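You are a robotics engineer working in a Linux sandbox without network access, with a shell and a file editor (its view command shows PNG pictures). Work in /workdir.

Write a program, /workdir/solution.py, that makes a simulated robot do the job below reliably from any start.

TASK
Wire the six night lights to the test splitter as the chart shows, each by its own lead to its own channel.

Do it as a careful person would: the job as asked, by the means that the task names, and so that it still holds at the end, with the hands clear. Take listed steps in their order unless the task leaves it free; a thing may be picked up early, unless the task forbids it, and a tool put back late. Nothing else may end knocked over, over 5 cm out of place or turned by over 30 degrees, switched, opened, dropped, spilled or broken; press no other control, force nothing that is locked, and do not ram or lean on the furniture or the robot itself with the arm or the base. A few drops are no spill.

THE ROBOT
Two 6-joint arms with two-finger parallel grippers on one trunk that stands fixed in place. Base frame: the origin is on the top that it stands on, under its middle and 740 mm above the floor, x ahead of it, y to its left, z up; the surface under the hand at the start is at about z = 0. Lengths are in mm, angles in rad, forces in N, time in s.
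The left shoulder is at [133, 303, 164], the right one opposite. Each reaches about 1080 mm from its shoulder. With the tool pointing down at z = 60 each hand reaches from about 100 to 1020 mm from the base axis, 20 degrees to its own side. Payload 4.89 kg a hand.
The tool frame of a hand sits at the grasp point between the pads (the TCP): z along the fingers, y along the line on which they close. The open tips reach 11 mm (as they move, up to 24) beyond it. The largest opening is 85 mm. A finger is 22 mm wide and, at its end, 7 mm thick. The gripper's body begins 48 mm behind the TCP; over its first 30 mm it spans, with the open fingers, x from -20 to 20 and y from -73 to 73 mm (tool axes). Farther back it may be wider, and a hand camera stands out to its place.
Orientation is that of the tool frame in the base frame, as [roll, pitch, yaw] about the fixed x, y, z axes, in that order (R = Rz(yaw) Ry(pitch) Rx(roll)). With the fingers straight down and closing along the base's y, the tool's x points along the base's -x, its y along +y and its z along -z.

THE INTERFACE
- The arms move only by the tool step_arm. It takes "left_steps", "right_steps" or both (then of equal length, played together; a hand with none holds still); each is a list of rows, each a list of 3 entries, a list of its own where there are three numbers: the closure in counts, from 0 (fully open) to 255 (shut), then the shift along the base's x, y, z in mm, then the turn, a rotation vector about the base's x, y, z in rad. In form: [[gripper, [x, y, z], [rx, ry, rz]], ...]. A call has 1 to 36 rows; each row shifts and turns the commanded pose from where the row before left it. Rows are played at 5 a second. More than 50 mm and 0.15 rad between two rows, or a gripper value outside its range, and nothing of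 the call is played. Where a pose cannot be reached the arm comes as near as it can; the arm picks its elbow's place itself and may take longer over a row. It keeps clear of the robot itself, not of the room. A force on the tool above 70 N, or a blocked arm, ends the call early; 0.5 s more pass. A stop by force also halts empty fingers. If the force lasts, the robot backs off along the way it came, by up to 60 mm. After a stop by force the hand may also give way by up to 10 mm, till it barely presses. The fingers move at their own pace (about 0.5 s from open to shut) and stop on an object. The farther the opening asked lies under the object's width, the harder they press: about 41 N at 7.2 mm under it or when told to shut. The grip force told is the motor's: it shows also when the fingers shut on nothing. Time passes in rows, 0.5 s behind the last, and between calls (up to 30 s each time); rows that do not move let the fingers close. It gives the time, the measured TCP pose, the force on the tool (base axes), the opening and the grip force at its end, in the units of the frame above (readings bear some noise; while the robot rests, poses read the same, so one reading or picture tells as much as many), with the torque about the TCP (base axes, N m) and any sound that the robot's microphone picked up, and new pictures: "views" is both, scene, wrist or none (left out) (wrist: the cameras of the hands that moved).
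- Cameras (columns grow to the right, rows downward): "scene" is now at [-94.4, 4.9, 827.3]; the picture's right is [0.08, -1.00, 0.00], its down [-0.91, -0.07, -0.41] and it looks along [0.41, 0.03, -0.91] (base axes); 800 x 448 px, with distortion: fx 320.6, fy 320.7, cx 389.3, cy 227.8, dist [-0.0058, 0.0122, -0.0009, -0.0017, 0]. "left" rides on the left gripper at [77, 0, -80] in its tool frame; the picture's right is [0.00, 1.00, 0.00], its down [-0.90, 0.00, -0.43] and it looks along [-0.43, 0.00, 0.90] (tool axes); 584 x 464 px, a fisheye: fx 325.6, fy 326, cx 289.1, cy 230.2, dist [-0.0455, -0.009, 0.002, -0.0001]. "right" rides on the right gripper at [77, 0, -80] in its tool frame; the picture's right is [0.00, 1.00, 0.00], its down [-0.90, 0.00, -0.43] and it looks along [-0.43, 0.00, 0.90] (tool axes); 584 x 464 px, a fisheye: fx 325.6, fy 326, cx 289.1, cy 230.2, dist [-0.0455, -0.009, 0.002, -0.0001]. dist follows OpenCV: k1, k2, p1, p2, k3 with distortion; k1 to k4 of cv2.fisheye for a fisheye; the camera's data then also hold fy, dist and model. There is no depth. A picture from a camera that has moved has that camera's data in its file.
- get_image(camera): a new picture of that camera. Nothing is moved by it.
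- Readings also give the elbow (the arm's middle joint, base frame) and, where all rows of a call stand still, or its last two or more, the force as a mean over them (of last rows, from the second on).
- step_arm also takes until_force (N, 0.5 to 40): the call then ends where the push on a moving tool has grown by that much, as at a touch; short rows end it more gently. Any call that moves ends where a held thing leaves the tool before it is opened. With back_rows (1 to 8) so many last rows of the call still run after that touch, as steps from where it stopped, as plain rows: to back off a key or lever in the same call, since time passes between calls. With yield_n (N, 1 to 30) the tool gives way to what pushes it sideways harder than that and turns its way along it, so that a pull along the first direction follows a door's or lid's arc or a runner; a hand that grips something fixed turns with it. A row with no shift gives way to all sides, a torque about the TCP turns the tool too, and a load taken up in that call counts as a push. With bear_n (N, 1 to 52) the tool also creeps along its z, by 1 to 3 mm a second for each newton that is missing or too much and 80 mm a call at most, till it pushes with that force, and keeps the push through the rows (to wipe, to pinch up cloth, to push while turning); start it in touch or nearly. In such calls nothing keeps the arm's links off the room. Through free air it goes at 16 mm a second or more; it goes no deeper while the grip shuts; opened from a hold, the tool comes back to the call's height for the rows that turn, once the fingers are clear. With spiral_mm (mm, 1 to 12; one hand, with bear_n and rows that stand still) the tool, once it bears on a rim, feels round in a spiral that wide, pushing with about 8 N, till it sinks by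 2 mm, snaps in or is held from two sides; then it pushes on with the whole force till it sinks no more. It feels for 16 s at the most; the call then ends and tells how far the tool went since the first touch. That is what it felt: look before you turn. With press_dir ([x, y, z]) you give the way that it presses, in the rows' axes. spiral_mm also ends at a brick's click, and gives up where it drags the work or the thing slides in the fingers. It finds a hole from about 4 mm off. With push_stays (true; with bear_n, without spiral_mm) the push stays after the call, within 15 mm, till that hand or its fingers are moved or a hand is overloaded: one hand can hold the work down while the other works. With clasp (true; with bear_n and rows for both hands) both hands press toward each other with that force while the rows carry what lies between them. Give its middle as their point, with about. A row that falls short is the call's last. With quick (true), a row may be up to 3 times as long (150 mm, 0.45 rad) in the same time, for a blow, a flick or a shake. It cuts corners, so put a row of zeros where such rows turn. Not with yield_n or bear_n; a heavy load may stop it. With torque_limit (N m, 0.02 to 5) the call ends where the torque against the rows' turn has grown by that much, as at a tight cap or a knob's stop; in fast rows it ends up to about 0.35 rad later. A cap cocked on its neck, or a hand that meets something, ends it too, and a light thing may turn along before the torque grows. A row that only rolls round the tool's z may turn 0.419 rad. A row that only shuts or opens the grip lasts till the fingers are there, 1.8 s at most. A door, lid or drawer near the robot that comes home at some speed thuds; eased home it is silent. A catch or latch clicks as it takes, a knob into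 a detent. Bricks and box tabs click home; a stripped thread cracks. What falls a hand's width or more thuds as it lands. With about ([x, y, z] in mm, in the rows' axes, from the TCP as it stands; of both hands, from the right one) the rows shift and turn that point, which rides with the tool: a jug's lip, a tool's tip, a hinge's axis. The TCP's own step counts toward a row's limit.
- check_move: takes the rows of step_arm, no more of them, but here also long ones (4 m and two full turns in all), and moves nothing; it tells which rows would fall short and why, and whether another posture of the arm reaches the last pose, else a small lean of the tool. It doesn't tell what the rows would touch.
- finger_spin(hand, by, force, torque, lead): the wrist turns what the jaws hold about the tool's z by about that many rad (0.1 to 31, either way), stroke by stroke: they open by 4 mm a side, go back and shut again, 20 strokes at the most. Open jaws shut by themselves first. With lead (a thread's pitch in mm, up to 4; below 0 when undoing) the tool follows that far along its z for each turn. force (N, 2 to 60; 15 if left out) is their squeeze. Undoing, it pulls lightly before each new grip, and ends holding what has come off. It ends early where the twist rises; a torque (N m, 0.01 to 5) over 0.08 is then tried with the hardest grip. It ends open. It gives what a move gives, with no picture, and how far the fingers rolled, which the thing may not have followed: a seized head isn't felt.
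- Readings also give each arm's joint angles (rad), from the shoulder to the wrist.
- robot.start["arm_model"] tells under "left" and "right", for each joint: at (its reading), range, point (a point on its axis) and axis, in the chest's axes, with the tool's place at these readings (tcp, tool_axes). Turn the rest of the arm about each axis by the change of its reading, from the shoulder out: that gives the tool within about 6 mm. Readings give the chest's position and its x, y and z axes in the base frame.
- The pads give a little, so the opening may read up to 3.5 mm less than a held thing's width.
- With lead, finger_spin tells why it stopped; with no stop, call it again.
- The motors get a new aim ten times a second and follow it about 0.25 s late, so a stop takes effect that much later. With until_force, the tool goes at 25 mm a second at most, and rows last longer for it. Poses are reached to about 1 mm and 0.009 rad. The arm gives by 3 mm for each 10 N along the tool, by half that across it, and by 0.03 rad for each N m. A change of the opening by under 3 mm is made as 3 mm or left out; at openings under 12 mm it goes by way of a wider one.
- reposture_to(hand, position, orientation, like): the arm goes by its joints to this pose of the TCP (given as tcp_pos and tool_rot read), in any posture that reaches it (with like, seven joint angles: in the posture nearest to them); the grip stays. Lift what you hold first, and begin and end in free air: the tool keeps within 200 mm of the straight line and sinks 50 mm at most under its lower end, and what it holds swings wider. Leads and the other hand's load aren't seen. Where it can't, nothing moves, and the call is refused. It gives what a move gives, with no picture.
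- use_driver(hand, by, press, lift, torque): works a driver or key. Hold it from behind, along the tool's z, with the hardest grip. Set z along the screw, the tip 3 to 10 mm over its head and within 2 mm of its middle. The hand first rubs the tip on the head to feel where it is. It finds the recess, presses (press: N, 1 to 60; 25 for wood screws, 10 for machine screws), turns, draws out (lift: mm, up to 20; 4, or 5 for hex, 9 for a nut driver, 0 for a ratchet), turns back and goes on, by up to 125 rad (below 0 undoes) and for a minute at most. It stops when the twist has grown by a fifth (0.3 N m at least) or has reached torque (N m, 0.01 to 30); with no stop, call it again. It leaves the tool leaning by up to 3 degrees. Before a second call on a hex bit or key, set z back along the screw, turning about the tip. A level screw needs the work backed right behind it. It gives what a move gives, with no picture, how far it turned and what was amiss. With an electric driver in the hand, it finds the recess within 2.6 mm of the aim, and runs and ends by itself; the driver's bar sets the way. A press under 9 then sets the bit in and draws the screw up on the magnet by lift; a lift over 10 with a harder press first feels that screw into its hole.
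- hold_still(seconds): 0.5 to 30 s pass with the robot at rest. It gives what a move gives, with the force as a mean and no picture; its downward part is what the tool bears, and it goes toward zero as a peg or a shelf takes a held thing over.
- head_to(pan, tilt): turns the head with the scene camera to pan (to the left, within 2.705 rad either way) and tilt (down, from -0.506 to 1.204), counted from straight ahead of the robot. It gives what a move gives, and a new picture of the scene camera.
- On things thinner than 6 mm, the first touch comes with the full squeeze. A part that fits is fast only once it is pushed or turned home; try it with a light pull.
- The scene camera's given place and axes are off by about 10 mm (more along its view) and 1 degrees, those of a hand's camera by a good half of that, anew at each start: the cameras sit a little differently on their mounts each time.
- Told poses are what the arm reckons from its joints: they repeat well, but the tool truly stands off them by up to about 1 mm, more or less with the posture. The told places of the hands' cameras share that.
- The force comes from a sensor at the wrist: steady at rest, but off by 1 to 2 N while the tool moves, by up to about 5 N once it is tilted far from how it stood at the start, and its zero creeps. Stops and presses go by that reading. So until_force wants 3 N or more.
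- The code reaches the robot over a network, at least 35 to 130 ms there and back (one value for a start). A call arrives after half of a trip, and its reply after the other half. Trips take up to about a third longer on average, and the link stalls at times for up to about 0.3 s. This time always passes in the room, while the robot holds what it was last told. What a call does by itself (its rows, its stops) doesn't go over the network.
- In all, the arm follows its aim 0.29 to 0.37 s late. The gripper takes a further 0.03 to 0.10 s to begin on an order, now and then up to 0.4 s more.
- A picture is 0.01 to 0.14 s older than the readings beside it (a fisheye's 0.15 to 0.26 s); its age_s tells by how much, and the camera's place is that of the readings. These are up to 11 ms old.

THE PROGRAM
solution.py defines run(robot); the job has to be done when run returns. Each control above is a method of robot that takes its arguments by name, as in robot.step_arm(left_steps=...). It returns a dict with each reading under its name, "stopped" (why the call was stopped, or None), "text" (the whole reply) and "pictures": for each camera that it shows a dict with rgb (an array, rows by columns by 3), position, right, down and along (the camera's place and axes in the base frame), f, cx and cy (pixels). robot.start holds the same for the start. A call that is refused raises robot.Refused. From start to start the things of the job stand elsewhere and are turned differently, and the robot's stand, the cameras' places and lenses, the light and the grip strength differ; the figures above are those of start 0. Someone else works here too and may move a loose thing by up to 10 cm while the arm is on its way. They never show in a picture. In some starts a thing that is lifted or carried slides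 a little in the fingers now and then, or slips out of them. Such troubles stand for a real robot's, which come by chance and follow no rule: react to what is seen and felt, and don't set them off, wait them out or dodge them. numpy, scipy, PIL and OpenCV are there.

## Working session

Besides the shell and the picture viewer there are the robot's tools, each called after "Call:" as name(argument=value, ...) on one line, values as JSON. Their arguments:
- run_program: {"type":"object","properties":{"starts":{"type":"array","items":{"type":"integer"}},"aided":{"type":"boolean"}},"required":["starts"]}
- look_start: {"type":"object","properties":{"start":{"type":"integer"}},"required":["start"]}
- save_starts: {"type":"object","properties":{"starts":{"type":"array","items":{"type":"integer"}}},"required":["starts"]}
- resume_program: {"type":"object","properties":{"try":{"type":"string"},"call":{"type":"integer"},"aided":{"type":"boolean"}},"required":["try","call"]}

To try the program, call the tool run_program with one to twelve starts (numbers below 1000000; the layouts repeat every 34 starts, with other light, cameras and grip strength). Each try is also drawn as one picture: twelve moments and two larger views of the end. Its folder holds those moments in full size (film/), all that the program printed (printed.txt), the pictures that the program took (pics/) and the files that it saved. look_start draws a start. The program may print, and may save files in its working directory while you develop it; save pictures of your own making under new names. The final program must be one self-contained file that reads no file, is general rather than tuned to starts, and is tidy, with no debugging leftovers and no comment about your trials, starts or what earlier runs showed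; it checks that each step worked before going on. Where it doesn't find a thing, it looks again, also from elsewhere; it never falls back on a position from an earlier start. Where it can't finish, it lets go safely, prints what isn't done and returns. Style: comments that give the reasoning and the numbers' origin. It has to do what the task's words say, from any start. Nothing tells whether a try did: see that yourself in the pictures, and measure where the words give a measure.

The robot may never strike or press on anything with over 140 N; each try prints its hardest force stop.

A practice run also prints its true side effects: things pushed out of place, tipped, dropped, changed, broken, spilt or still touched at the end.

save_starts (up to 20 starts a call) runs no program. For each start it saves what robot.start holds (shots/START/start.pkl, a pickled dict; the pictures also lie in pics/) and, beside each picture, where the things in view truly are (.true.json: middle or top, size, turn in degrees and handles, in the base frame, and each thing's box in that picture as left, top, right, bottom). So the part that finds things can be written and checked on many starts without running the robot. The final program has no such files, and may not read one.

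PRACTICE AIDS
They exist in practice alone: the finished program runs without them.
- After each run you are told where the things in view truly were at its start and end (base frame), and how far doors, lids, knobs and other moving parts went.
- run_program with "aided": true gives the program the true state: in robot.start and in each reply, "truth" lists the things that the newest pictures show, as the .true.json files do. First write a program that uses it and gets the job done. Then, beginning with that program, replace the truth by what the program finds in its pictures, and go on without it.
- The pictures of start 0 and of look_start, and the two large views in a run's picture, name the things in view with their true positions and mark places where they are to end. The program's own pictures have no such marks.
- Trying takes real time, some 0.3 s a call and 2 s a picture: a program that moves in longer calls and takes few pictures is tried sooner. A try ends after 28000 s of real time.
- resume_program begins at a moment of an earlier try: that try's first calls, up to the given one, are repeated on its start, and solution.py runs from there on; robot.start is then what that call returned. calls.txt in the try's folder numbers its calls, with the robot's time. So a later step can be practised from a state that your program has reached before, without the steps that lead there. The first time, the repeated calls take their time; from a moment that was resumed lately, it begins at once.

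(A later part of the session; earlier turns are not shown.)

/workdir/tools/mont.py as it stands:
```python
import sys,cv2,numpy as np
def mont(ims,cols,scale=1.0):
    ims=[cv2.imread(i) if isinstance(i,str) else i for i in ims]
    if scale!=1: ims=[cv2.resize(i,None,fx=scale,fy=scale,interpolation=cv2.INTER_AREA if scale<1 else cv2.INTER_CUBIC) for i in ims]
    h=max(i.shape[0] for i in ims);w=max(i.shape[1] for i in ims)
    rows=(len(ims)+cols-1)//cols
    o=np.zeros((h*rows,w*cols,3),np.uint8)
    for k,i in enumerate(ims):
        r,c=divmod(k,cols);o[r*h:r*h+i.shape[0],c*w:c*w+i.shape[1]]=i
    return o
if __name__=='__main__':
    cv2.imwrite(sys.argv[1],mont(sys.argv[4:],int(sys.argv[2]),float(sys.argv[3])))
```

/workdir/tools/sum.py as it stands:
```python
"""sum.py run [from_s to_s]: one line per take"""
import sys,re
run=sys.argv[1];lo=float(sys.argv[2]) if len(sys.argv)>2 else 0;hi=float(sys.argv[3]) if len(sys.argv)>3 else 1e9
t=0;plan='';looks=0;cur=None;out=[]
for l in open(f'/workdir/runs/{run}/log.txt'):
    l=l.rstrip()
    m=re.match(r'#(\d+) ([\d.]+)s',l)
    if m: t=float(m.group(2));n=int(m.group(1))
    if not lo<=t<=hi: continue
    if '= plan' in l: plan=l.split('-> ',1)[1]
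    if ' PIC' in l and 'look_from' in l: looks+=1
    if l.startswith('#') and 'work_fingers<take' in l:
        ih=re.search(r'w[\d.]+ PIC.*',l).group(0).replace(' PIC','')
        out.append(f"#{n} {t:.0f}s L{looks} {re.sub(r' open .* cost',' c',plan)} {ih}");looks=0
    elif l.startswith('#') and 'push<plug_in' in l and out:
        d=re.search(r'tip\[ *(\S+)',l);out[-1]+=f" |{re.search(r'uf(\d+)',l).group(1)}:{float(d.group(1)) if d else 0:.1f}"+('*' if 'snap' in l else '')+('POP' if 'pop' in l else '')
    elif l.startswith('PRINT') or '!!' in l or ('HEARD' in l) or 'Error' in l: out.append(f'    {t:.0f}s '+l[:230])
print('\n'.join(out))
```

```bash
cd /workdir && for s in 9 23 30; do echo "== $s"; python3 tools/sum.py 014_start$s; done
```

```text
== 9
#17 45s L3 <left black flat ->1 at [356.2 370.2  25.5] yaw 61 tilt 0 c 0.0 land [299. 685.] tc3.0> w16.7 inhand[-4.4 -0.2 18.7] tilt90 |12:0.2 |19:0.2 |12:3.1 |19:4.9 |27:9.2*
#44 94s L2 <left green round ->11 at [389.1 574.7  25.5] yaw 68 tilt 0 c 6.0 land [226. 233.] tc4.1> w12.1 |12:3.8 |19:4.6 |27:9.1*
#65 134s L2 <left black round ->6 at [341.8 607.4  25.5] yaw 72 tilt 0 c 0.0> w12.1 inhand[-3.8 -0.4 19.3] tilt90 |12:3.4 |19:5.1 |27:9.2*
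#85 164s L2 <left blue round ->8 at [381.  108.5  25.5] yaw 86 tilt 0 c 6.0 land [298. 174.] tc5.8> w12.1 inhand[-3.  -0.5 19.2] tilt90 |12:5.2 |19:8.1 |27:9.6*
#106 205s L2 <left blue flat ->0 at [264.8 220.1  25.5] yaw -83 tilt 0 c 0.0> w16.7 inhand[-4.6  0.8 20. ] tilt90 |12:5.7 |19:8.8*
#125 234s L2 <left green flat ->3 at [222.9 221.2  26.9] yaw 94 tilt 12 c 1.0> w16.7 |12:0.2 |19:8.9*
#144 263s L2 <left yellow flat ->4 at [255.8  91.6  25.5] yaw 82 tilt 0 c 0.0 land [225.  43.] tc2.6> w17.2 inhand[-2.8 -0.6 19.3] tilt90 |12:7.7 |19:9.7*
#164 300s L2 <left yellow round ->9 at [220.6  27.9  25.5] yaw -107 tilt 0 c 0.0> w11.7 inhand[-1.9  0.1 20. ] tilt90 |12:11.1*
#182 330s L2 <left white cord ->None at [260.8 608.9  22.7] yaw 115 tilt 0 c 30.2 land [202. 276.] tc4.6> w2.4
#200 360s L2 <left white round ->10 at [320.1 131.6  25.5] yaw -12 tilt 0 c 6.0 land [ 64. 167.] tc4.3> w12.1 inhand[-3.8 -0.9 18.9] tilt91 |12:5.9 |19:9.6*
#230 411s L8 <left white round ->10 at [428.1  84.8  52.5] yaw -0 tilt 0 c 9.0 land [151. -18.] tc5.9> w12.1 inhand[-3.2 -0.5 19.1] tilt90
    413s #231 412.6s move<pull_out l [407.2  85.   52.3] F[0.  1.2 0.2] w11.7 HEARD pop |12:5.2 |19:9.4*
#261 463s L8 <left white round ->10 at [428.1  84.8  52.5] yaw -0 tilt 0 c 9.0 land [151. 189.] tc6.6> w11.7 inhand[-2.6 -0.4 19.1] tilt91
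    465s #262 464.8s move<pull_out l [408.9  84.7  52.7] F[-0.3  0.8 -0.4] w11.7 HEARD pop |12:5.9 |19:10.0*
#294 518s L8 <left white flat ->5 at [175.3 143.3  25.5] yaw 81 tilt 0 c 0.0> w10.8 inhand[-0.1 -0.1 13. ] tilt90
    518s PRINT Trying again: the fingers are 10.8 mm apart, not on the white lead.
#315 547s L6 <left white round ->10 at [428.1  84.8  52.5] yaw -0 tilt 0 c 9.0 land [223. 363.] tc7.0> w12.1 inhand[-2.7 -0.4 19.4] tilt90
    548s #316 548.5s move<pull_out l [408.4  84.8  53.1] F[ 0.5  1.  -0.3] w11.7 HEARD pop |12:1.5 |19:10.2*
#346 601s L8 <left white round ->10 at [428.1  84.8  52.5] yaw -0 tilt 0 c 9.0 land [88. 72.] tc7.7> w12.1 inhand[-3.4 -0.6 19.2] tilt91
    603s #347 603.3s move<pull_out l [407.8  84.9  52. ] F[ 0.4  1.  -1.1] w12.1 HEARD pop |12:6.2 |19:9.8*
#377 653s L8 <left white round ->10 at [428.1  84.8  52.5] yaw -0 tilt 0 c 9.0 land [ 40. 253.] tc8.9> w12.1 inhand[-3.1 -0.7 18.9] tilt91
    655s #378 655.1s move<pull_out l [408.3  85.   51.6] F[-0.1  1.4 -0.7] w12.1 HEARD pop |12:6.5 |19:9.1*
#408 707s L8 <left white round ->10 at [428.1  84.8  52.5] yaw -0 tilt 0 c 9.0 land [293. 357.] tc11.7> w12.1 inhand[-1.8 -0.7 19.3] tilt90
    709s #409 709.0s move<pull_out l [408.   85.7  52. ] F[-0.3  0.8  0.1] w12.1 HEARD pop |12:7.5 |19:10.4*
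#439 763s L8 <left white round ->10 at [428.1  84.8  52.5] yaw -0 tilt 0 c 9.0 land [188. 244.] tc12.7> w12.1 inhand[-1.6 -0.5 19.1] tilt90
    765s #440 765.0s move<pull_out l [407.5  84.8  52.6] F[ 0.2  1.5 -0.8] w12.1 HEARD pop |12:7.1 |19:10.2*
#480 831s L12 <left white round ->10 at [428.1  84.8  52.5] yaw -0 tilt 0 c 9.0 land [64.  5.] tc10.5> w12.1 inhand[-2.4 -0.5 19. ] tilt89
    832s #481 832.5s move<pull_out l [408.3  84.9  52.4] F[ 0.1  0.8 -1.3] w12.1 HEARD pop |12:7.0 |19:10.2*
#511 884s L8 <left white round ->10 at [428.1  84.8  52.5] yaw -0 tilt 0 c 9.0 land [ 36. 152.] tc13.0> w12.1 inhand[-2.7 -0.7 19.2] tilt89
    886s #512 886.1s move<pull_out l [408.   84.4  51.7] F[ 0.   1.4 -0.5] w12.1 HEARD pop
    901s PRINT CAP
== 23
#21 46s L4 <left green flat ->3 at [350.  668.4  25.5] yaw 119 tilt 0 c 0.0 land [131. 122.] tc8.0> w16.8 |12:4.6 |19:8.6*
#41 86s L2 <left black flat ->1 at [371.6 524.3  25.5] yaw 102 tilt 0 c 0.0 land [290. 781.] tc2.0> w16.8 inhand[-4.5  1.  19.9] tilt90 |12:5.2 |19:7.9*
#61 124s L2 <left black round ->6 at [288.7 741.   25.5] yaw 75 tilt 0 c 0.0> w12.1 inhand[-1.7  0.5 19.2] tilt90 |12:7.2 |19:10.5*
#80 154s L2 <left blue flat ->0 at [356.8 209.   25.5] yaw 92 tilt 0 c 0.0 land [286. 735.] tc2.4> w16.8 inhand[-4.   0.6 19.4] tilt90 |12:3.4 |19:7.0 |27:8.4*
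#103 196s L2 <left blue round ->8 at [296.4 850.9  25.5] yaw 97 tilt 0 c 0.0> w12.1 inhand[-1.5  0.8 19.7] tilt90 |12:7.5 |19:10.1*
#124 228s L3 <left green flat ->3 at [428.6 414.3  52.5] yaw 1 tilt 0 c 9.0 land [318.  72.] tc2.5> w17.2
    230s #125 229.8s move<pull_out l [408.3 414.2  52.3] F[0.  0.1 0.1] w17.2 HEARD pop |12:6.2 |19:8.6*
#145 264s L2 <left green round ->11 at [325.1 172.5  25.5] yaw -34 tilt 0 c 0.0> w12.1 |12:-2.9 |19:-2.1 |12:-3.2 |19:-2.0 |12:-2.9 |19:-2.1 |12:-3.4 |19:-2.2 |12:-3.5 |19:-2.4 |12:-2.9 |19:-2.8 |12:-7.5 |19:-7.4
    324s PRINT Trying again: the green round plug didn't go in.
#196 335s L2 <left green round ->11 at [326.6 171.7  25.5] yaw -30 tilt 0 c 2.5> w11.6 |12:-3.1 |19:-2.0 |12:-2.5 |19:-2.1 |12:-3.1 |19:-2.1 |12:-2.9 |19:-2.6 |12:-2.2 |19:-2.3 |12:-3.3 |19:-2.0 |12:-7.3 |19:-7.3
    398s PRINT Trying again: the green round plug didn't go in.
#249 409s L2 <left green round ->11 at [325.8 171.7  25.5] yaw -30 tilt 0 c 10.0> w11.6 |12:-3.1 |19:-2.7 |12:-3.9 |19:-3.0 |12:-3.9 |19:-3.2 |12:-6.7 |19:-5.8 |12:-7.8 |19:-7.8 |12:-7.5 |19:-7.4 |12:-7.3 |19:-7.3
    470s PRINT Trying again: the green round plug didn't go in.
#306 486s L3 <left red flat ->2 at [151.  725.9  25.5] yaw 65 tilt 0 c 0.0 land [288. 673.] tc1.9> w17.2 inhand[-2.2  0.3 18.9] tilt90 |12:4.7 |19:8.9*
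#326 520s L2 <left red round ->7 at [316.  653.4  25.5] yaw 65 tilt 0 c 0.9> w11.6 inhand[-0.9  0.7 19.8] tilt90 |12:1.6 |19:10.7*
#350 564s L3 <right yellow flat ->4 at [170.1 291.4  25.5] yaw 106 tilt 0 c 0.0 land [234.  68.] tc11.1> w16.8 inhand[-1.7  0.5 20. ] tilt90 |12:4.8 |19:5.5 |27:5.5 |40:5.6
    607s #372 607.0s feel<press_home<_devstep r [406.6 383.5  52.2] F[-26.7  -4.5   0.8] w8.0 uf27 HEARD snap
#387 626s L3 <right yellow round ->9 at [244.7  85.9  25.5] yaw -96 tilt 0 c 6.0 land [ 49. 128.] tc10.4> w12.1 inhand[-2.3  0.4 19.7] tilt90
    629s #388 629.0s move r [244.8  85.  414.2] F[ 0.  -0.6 -0.6] w0.0 STOP !!stopped in row 13 (right hand): the held thing left the tool; the commanded pose is now the measured one HEARD thud, thud
    629s PRINT Trying again: the right arm was stopped: stopped in row 13 (right hand): the held thing left the tool; the commanded pose is now the measured one.
#400 645s L2 <right yellow cord ->None at [355.4 439.   24.1] yaw 56 tilt 12 c 31.1 land [110.  84.] tc5.8> w2.4
    650s #401 649.5s move r [278.4 251.  478. ] F[ 0.3 -0.3 -0.5] w0.0 STOP !!stopped in row 18 (right hand): the held thing left the tool; the commanded pose is now the measured one HEARD thud
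    650s PRINT Trying again: the right arm was stopped: stopped in row 18 (right hand): the held thing left the tool; the commanded pose is now the measured one.
#426 693s L8 <left yellow cord ->None at [347.8 541.5  22.7] yaw 41 tilt 0 c 37.8 land [250. 407.] tc18.0> w2.0
    697s #427 697.4s move l [291.6 407.5 479.2] F[0.  0.1 0.2] w2.0 HEARD pop
#457 746s L5 <left yellow round ->9 at [285.7 629.1  25.5] yaw -160 tilt 0 c 6.0 land [ 70. 188.] tc7.0> w11.6 inhand[-3.9 -0.4 18.8] tilt86 |12:4.8 |19:5.7 |27:9.2*
#479 791s L2 <left yellow flat ->4 at [109.9 168.2  26.9] yaw 165 tilt 12 c 1.0> w16.8 inhand[-4.3 -0.9 20.9] tilt82 |12:0.7 |19:0.8 |12:0.4 |19:0.5 |12:1.0 |19:4.3 |27:5.3 |40:5.3
    844s #510 843.8s feel<press_home<_devstep l [406.6 382.8  50.3] F[-2.2  0.3 -1.5] w8.0 uf27 STOP HEARD snap
#524 862s L3 <left white cord ->None at [284.3 349.3  24.1] yaw 99 tilt 12 c 38.8 land [244. 444.] tc21.2> w2.4
    902s PRINT CAP
== 30
#18 49s L3 <left black flat ->1 at [324.2 119.9  25.5] yaw 93 tilt 0 c 0.0 land [150. 280.] tc9.8> w16.8 inhand[-3.7 -0.3 19.4] tilt90 |12:3.0 |19:5.7 |27:9.4*
#49 96s L3 <left green flat ->3 at [334.6 373.1  25.5] yaw 51 tilt 0 c 0.0 land [167. -78.] tc9.6> w16.8 |12:4.8 |19:5.8 |27:9.5*
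#68 134s L2 <left black flat ->1 at [427.1 176.4  52.5] yaw -0 tilt 0 c 9.0 land [69. 91.] tc17.3> w17.2 inhand[-4.2  0.1 19.7] tilt90
    136s #69 136.2s move<pull_out l [407.6 177.1  52.2] F[ 0.5 -0.9 -0.2] w17.2 HEARD pop |12:3.7 |19:6.8 |27:10.0*
#90 177s L2 <left black round ->6 at [ 86.9 114.4  25.5] yaw -154 tilt 0 c 0.0> w12.0 inhand[-2.8  0.6 19.4] tilt90 |12:8.4 |19:11.1*
#109 211s L2 <left blue flat ->0 at [341.7 -55.7  25.5] yaw 92 tilt 0 c 0.0 land [292. 479.] tc4.8> w16.8 inhand[-4.4  0.2 19.4] tilt90 |12:7.8 |19:9.9*
#133 253s L3 <left green flat ->3 at [427.  114.4  52.5] yaw -0 tilt 0 c 9.0 land [69. 29.] tc7.8> w17.2
    255s #134 255.3s move<pull_out l [406.9 114.6  52.1] F[ 0.8 -0.7  0. ] w17.2 HEARD pop |12:3.9 |19:7.0 |27:9.1*
#157 300s L3 <left green round ->11 at [52.7 59.2 25.5] yaw -155 tilt 0 c 0.0> w11.6 |12:10.7*
#173 330s L2 <left blue flat ->0 at [427.1 207.4  52.5] yaw -0 tilt 0 c 9.0 land [ 69. 122.] tc5.1> w17.2 inhand[-4.  -0.5 19.4] tilt90
    332s #174 331.5s move<pull_out l [407.3 207.5  52.1] F[ 1.4 -0.3 -1.2] w17.2 HEARD pop |12:6.4 |19:10.1*
#194 370s L2 <left blue round ->8 at [135.3 131.1  25.5] yaw -111 tilt 0 c 0.0> w11.6 inhand[-3.9  0.5 20.3] tilt90 |12:5.9 |19:10.1*
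#215 414s L2 <right red cord ->None at [244.7 374.5  22.7] yaw 318 tilt 0 c 31.8 land [138. -76.] tc7.3> w2.3
#239 463s L3 <left red flat ->2 at [343.1 122.   25.5] yaw -23 tilt 0 c 0.0 land [309. 485.] tc2.2> w17.2 inhand[-4.1 -0.6 19.8] tilt89 |12:5.7 |19:9.2*
#260 511s L2 <right red round ->7 at [283.7 399.1  25.5] yaw 78 tilt 0 c 0.0> w12.0 inhand[-1.6  0.3 20. ] tilt90 |12:5.9 |19:6.6 |27:10.6*
#289 551s L4 <right yellow flat ->4 at [223.1 -74.   25.5] yaw 98 tilt 0 c 0.0 land [ 291. -188.] tc2.5> w16.8 inhand[-2.3 -0.1 19.6] tilt90 |12:5.6 |19:9.7*
#309 589s L2 <right yellow round ->9 at [ 293.  -194.3   25.5] yaw -75 tilt 0 c 0.0> w12.0 inhand[-1.9 -0.4 19.1] tilt90 |12:5.8 |19:7.0 |27:9.9*
#329 620s L2 <right white flat ->5 at [233.   94.5  25.5] yaw 86 tilt 0 c 0.0 land [ 292. -179.] tc1.9> w17.2 inhand[-0.1 -0.1 19.4] tilt90 |12:7.1 |19:8.2 |27:12.4*
#351 660s L2 <right white round ->10 at [ 242.  -103.4   25.5] yaw -96 tilt 0 c 0.0> w12.0 inhand[-2.9  0.1 18.9] tilt90 |12:7.1 |19:9.6*
#397 741s L12 <left black round ->6 at [427.4 467.9  52.5] yaw -0 tilt 0 c 9.0 land [308. 129.] tc2.5> w12.0 inhand[-3.  -0.  19.7] tilt90
    742s #398 742.5s move<pull_out l [408.1 468.6  52.8] F[ 1.5 -0.1 -0.7] w12.0 HEARD pop
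    746s #399 745.7s move l [427.  467.  438.1] F[ 1.   0.5 -0.7] w0.0 STOP !!stopped in row 13 (left hand): the held thing left the tool; the commanded pose is now the measured one HEARD thud
    746s PRINT Trying again: the left arm was stopped: stopped in row 13 (left hand): the held thing left the tool; the commanded pose is now the measured one.
    763s PRINT Trying again: no hold on the black lead is in reach.
    773s PRINT Trying again: no hold on the black lead is in reach.
    780s PRINT Trying again: no hold on the black lead is in reach.
#457 816s L16 <left black cord ->None at [363.3 221.6  22.7] yaw 313 tilt 0 c 38.8 land [138. -76.] tc18.0> w2.0
    820s #458 820.0s move l [364.1 226.8 368.6] F[  5.3   3.7 -32.5] w2.0 STOP !!stopped in row 14 (left hand): the force on the tool passed its limit at 98 N (the readings are from after the stop); the commanded pose is now the measured o
    829s PRINT Trying again: the left arm was stopped: stopped in row 14 (left hand): the force on the tool passed its limit at 98 N (the readings are from after the stop); the commanded pose is now the measured one.
#500 887s L6 <left black cord ->None at [363.3 221.6  22.7] yaw 313 tilt 0 c 38.8 land [138. -76.] tc18.0> w17.2
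    889s #501 889.2s move<pull_out<press_home l [400.  114.8  55.4] F[ 0.2 -0.3 -0.5] w16.8 HEARD pop |12:-4.8 |19:-1.9
    902s PRINT CAP
```

```bash
cd /workdir && cat tools/ov.py tools/show.py tools/lib.py; sed -n '/^#85 /,/^#118 /p' runs/014_start25/log.txt | cut -c1-260
```

```text
"""overview pictures of a run, unrolled: ov.py run cols scale [first] [count]"""
import sys,re
exec(open('/workdir/tools/lib.py').read())
from show import picmap
def railof(run):
    t=open(f'/workdir/runs/{run}/log.txt').read()
    return Rail(*map(float,re.findall(r'fit_rail +-> Rail\((.*?)\)',t)[-1].split(',')))
def unroll(f,rail,umin=-420,umax=420,dmax=330):
    v=View(load(f));u,d=np.meshgrid(np.arange(umax,umin,-1.),np.arange(-10,dmax,1.))
    return bgr(v.colours(rail.point(u,d,6)))
if __name__=='__main__':
    run=sys.argv[1];m=picmap(run);rail=railof(run);ims=[];acted=True
    for l in open(f'/workdir/runs/{run}/log.txt'):
        if 'work_fingers' in l: acted=True
        if ' PIC' in l and ('overviews' in l or 'survey' in l) and acted:
            n=int(l.split()[0][1:]);i=unroll(m[n],rail);cv2.putText(i,f'{n}',(5,320),0,0.8,(255,0,255),2);ims.append(i);acted=False
    a=int(sys.argv[4]) if len(sys.argv)>4 else 0;c=int(sys.argv[5]) if len(sys.argv)>5 else 12
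    print(len(ims));cv2.imwrite('/workdir/v/m.png',mont(ims[a:a+c],int(sys.argv[2]),float(sys.argv[3])))
"""show.py run cols scale call[@x,y,w,h]... ; run:call also allowed; -1 = last"""
import sys,glob,re
sys.path.insert(0,'/workdir/tools')
from mont import mont
import cv2
def picmap(run):
    fs=[f for f in sorted(glob.glob(f'/workdir/runs/{run}/pics/*.png'),key=lambda f:int(f.split('/')[-1].split('_')[0])) if not f.split('/')[-1].startswith('000')]
    calls=[int(l.split()[0][1:]) for l in open(f'/workdir/runs/{run}/log.txt') if l.startswith('#') and ' PIC' in l]
    return dict(zip(calls,[f[:-4] for f in fs]))
if __name__=='__main__':
    ims=[]
    for n in sys.argv[4:]:
        r=sys.argv[1];crop=None
        if '@' in n: n,crop=n.split('@');crop=list(map(int,crop.split(',')))
        if ':' in n: r,n=n.split(':')
        m=picmap(r);n=max(m) if n=='-1' else int(n)
        i=cv2.imread(m[n]+'.png')
        if crop: i=i[crop[1]:crop[1]+crop[3],crop[0]:crop[0]+crop[2]].copy()
        cv2.putText(i,f'{r[4:]} {n}',(5,14),0,0.45,(255,0,255),1);ims.append(i)
    cv2.imwrite('/workdir/v/m.png',mont(ims,int(sys.argv[2]),float(sys.argv[3])))
import glob,sys
sys.path.insert(0,'/workdir/tools')
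exec(''.join(open(f).read() for f in sorted(glob.glob('/workdir/src/[a-y]_*.py'))))
from cam import load
from mont import mont
import pickle,json,time,re
np.set_printoptions(precision=2,suppress=True,linewidth=160)
def bgr(a): return np.clip(a,0,255).astype(np.uint8)[:,:,::-1].copy()
def truth(path):
    return {t['name']:t for t in json.load(open(path+'.true.json'))['things']}
def toolpose(p):
    """tool pose from a hand picture's told camera pose"""
    Rc=np.column_stack([p['right'],p['down'],p['along']]);a=np.arctan2(.4306,.9026)
    C=np.array([[0,1,0],[-np.cos(a),0,-np.sin(a)],[-np.sin(a),0,np.cos(a)]]).T
    R=Rotation.from_matrix(Rc@C.T);return p['position']-R.apply([77,0,-80]),R
def pics(run,h): return [f[:-4] for f in sorted(glob.glob(f'/workdir/runs/{run}/pics/*_{h}.png'))]
_M={}
def mount(run,h):
    if (run,h) not in _M:
        P=[load(f) for f in pics(run,h)[:2]];_M[run,h]=find_mount(P,*toolpose(P[-1]))
    return _M[run,h][0]
COL=dict(red=(255,0,0),green=(0,200,0),blue=(0,80,255),yellow=(255,230,0),white=(255,255,255),black=(170,0,200))
def matof(p,m,rail):
    pt,ax=toolpose(p);return Mat(View(p,m),rail,pt+ax.apply([[11,43,11],[11,-43,11]]))
def showmat(M,plugs=()):
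    a=M.view.colours(M.rail.point(MAT_U[None],MAT_D[:,None],6))*(0.35+0.65*M.seen[...,None])
    b=np.zeros_like(a)+50*M.seen[...,None]
    for c,s in M.shares.items(): b+=s[...,None]*np.array(COL[c])
    a,b=bgr(a),bgr(b)
    for p in plugs:
        for part in plug_parts(p.kind,p.centre,p.yaw)[:2]:
            cv2.polylines(a,[cv2.convexHull(np.round(M.outline(part)*16).astype(np.int32))],True,(255,0,255),1,cv2.LINE_AA,4)
    r,c=np.nonzero(M.seen);sl=np.s_[:r.max()+1,c.min():c.max()+1]
    return a[sl][:,::-1].copy(),b[sl][:,::-1].copy()
#85 152.8s work_fingers<take l [367.1 183.8  25.9] F[-0.2  0.6  0.4] w16.8 PIC inhand[-3.2 -0.7 19.9] tilt90
#86 159.4s move l [334.6 739.5 479.6] F[-0.4  0.5 -0.5] w17.2
#87 164.1s move l [399.7 506.7  80.1] F[-0.8  0.8 -0.3] w16.8
#88 164.9s move<plug_in l [406.9 508.8  81.4] F[-1.   0.5 -0.4] w16.8 tip[-12.17   1.01  28.53] rot[-0.1  0.2 -0.1]
#89 167.2s feel<plug_in l [406.7 507.2  52.5] F[-0.2  0.8 -0.4] w16.8 uf8 tip[-12.27  -0.37  -0.25] rot[ 0.5 -0.1 -0.1] PIC inhand[-4.3  0.6 20.5] tilt93
   = find_socket 0 [-0.21 -0.04] 0.8
#90 168.4s feel<plug_in l [414.1 507.5  52.8] F[-0.8  0.9 -0.3] w16.8 uf6 tip[-4.74 -0.27 -0.05] rot[-0.2  0.1 -0.1]
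#91 170.7s feel<push<plug_in l [420.8 507.2  52.6] F[-0.6  0.5 -0.4] w16.8 uf12 STOP tip[ 1.82 -0.55 -0.42] rot[-0.3  0.5  0. ]
#92 172.6s feel<push<plug_in l [422.7 507.2  52.7] F[-1.1  0.4 -1.1] w16.8 uf19 STOP tip[ 3.58 -0.37 -0.5 ] rot[0.2 0.9 0. ]
#93 174.8s feel<push<plug_in l [427.3 507.   53.3] F[-24.7   1.5   8.5] w16.8 uf27 HEARD snap tip[ 7.85 -0.74 -0.29] rot[-0.2  1.8 -0. ]
#94 176.5s work_fingers<let_go<plug_in l [427.3 507.9  53.8] F[-1.8  2.9  0.6] w22.4 tip[7.81 0.2  0.16] rot[-0.1  1.9 -0. ]
#95 177.5s move<rise<let_go<plug_in l [433.2 506.6 108.8] F[-0.1  0.7 -0.8] w22.8 tip[14.16 -1.1  55.7 ] rot[-0.1  0.7 -0. ]
#96 178.4s move<rise<let_go<plug_in l [427.4 508.6 109.5] F[-0.1  0.3 -0.2] w22.8 tip[ 7.93  0.93 55.88] rot[-0.1  1.9  0. ]
#98 180.5s move<look_from<scan<survey l [343.6 649.9 280.4] F[-0.6 -0.4 -1. ] w85.2 PIC
   = find_plugs  -> []
   = find_plugs  -> [<red flat [138. 659.] 115 s0.82 err[-0.3,-1.8,1] z6> <red round [174. 676.] 114 s0.83 err[-0.9,-1.0,0] z6>]
   = find_plugs  -> []
   = find_plugs  -> [<yellow flat [150. 373.] 85 s0.83 err[0.4,-0.7,1] z6> <yellow round [190. 370.] 84 s0.78 err[0.7,-0.4,0] z6>]
   = find_plugs  -> [<white flat [224. 386.] 94 s0.74 err[1.7,-1.3,0] z6> <white round [264. 387.] 94 s0.68 err[-0.1,-0.2,-0] z6>]
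#100 183.9s move<look_from<scan<survey l [344.6 500.9 279.5] F[-0.4 -0.1 -0.7] w85.2 PIC
   = find_plugs  -> []
   = find_plugs  -> [<red flat [138. 659.] 115 s0.82 err[-0.7,-1.3,1] z6> <red round [174. 676.] 114 s0.83 err[-0.6,-0.5,0] z6>]
   = find_plugs  -> [<green round [224. 137.] -94 s0.83>]
   = find_plugs  -> [<yellow flat [149. 373.] 85 s0.85 err[0.1,-0.2,1] z6> <yellow round [189. 369.] 84 s0.81 err[-0.0,-0.2,0] z6>]
   = find_plugs  -> [<white flat [224. 385.] 94 s0.69 err[1.2,-0.8,0] z6> <white round [264. 387.] 95 s0.71 err[0.3,0.4,1] z6>]
#102 187.3s move<look_from<scan<survey l [343.7 360.  280.9] F[-0.2  0.3 -0.8] w85.2 PIC
   = find_plugs  -> []
   = find_plugs  -> [<red flat [137. 659.] 114 s0.82 err[-0.7,-1.1,0] z6> <red round [174. 676.] 114 s0.83 err[-0.6,-0.3,0] z6>]
   = find_plugs  -> [<green round [224. 136.] -94 s0.85>]
   = find_plugs  -> [<yellow flat [150. 373.] 85 s0.55 err[0.2,-0.8,1] z6> <yellow round [190. 369.] 84 s0.71 err[0.5,-1.0,0] z6>]
   = find_plugs  -> [<white flat [223. 385.] 96 s0.77 err[0.6,-0.3,2] z6> <white round [264. 388.] 94 s0.74 err[1.4,0.4,-0] z6>]
   = next_lead  -> blue
#104 191.9s move<look_from<scan<survey l [344.9 649.6 279.4] F[-0.3 -0.8 -0.7] w85.2 PIC
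   = find_plugs  -> []
#106 194.6s move<look_from<scan<survey l [343.7 500.4 280.1] F[-0.5 -0.2 -1. ] w85.2 PIC
   = find_plugs  -> []
#108 196.9s move<look_from<scan<survey l [344.1 360.1 280.1] F[-0.5  0.  -0.6] w85.2 PIC
   = find_plugs  -> []
#110 199.9s move<look_from<scan<survey l [224.6 580.5 280.9] F[-0.1 -0.8 -0.5] w85.2 PIC
   = find_plugs  -> [<blue round [ 58. 508.] -144 s0.85 err[-1.8,0.1,1] z6>]
   = plan  -> <left blue flat ->0 at [428.2 507.7  52.5] yaw 0 tilt 0 open 22.0 shift -2.5 cost 9.0 land [222. 785.] tc5.5>
#114 203.1s move<look_from<close_in l [428.2 506.7 109.6] F[-0.7  0.7  0. ] w85.2 PIC
#115 204.8s move<take l [427.8 508.1  78.7] F[-0.7  0.6  0.3] w22.4
#116 206.6s feel<take l [429.  508.3  52.7] F[-2.4  3.   2.1] w22.4 uf6
#117 207.8s work_fingers<take l [429.  507.2  52.4] F[ 1.  -2.5  0.4] w16.8 PIC inhand[-2.  -0.2 19.4] tilt91
#118 209.6s move<pull_out l [408.4 507.5  51.3] F[-0.1  0.6 -0.8] w16.8 HEARD pop
```

```bash
cd /workdir && python3 tools/ov.py 014_start25 2 0.9 0 8; ls runs/014_start25 runs/014_start25/film; grep -n "fit_rail" runs/014_start25/log.txt
```

```text
20
runs/014_start25:
calls.txt
film
film.png
log.txt
pics
printed.txt
solution.py

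runs/014_start25/film:
00_0s.png
01_43s.png
02_71s.png
03_110s.png
04_159s.png
05_221s.png
06_276s.png
07_384s.png
08_537s.png
09_696s.png
10_772s.png
11_901s.png
8:   = fit_rail  -> Rail(444.20,430.20,0.00056)
```

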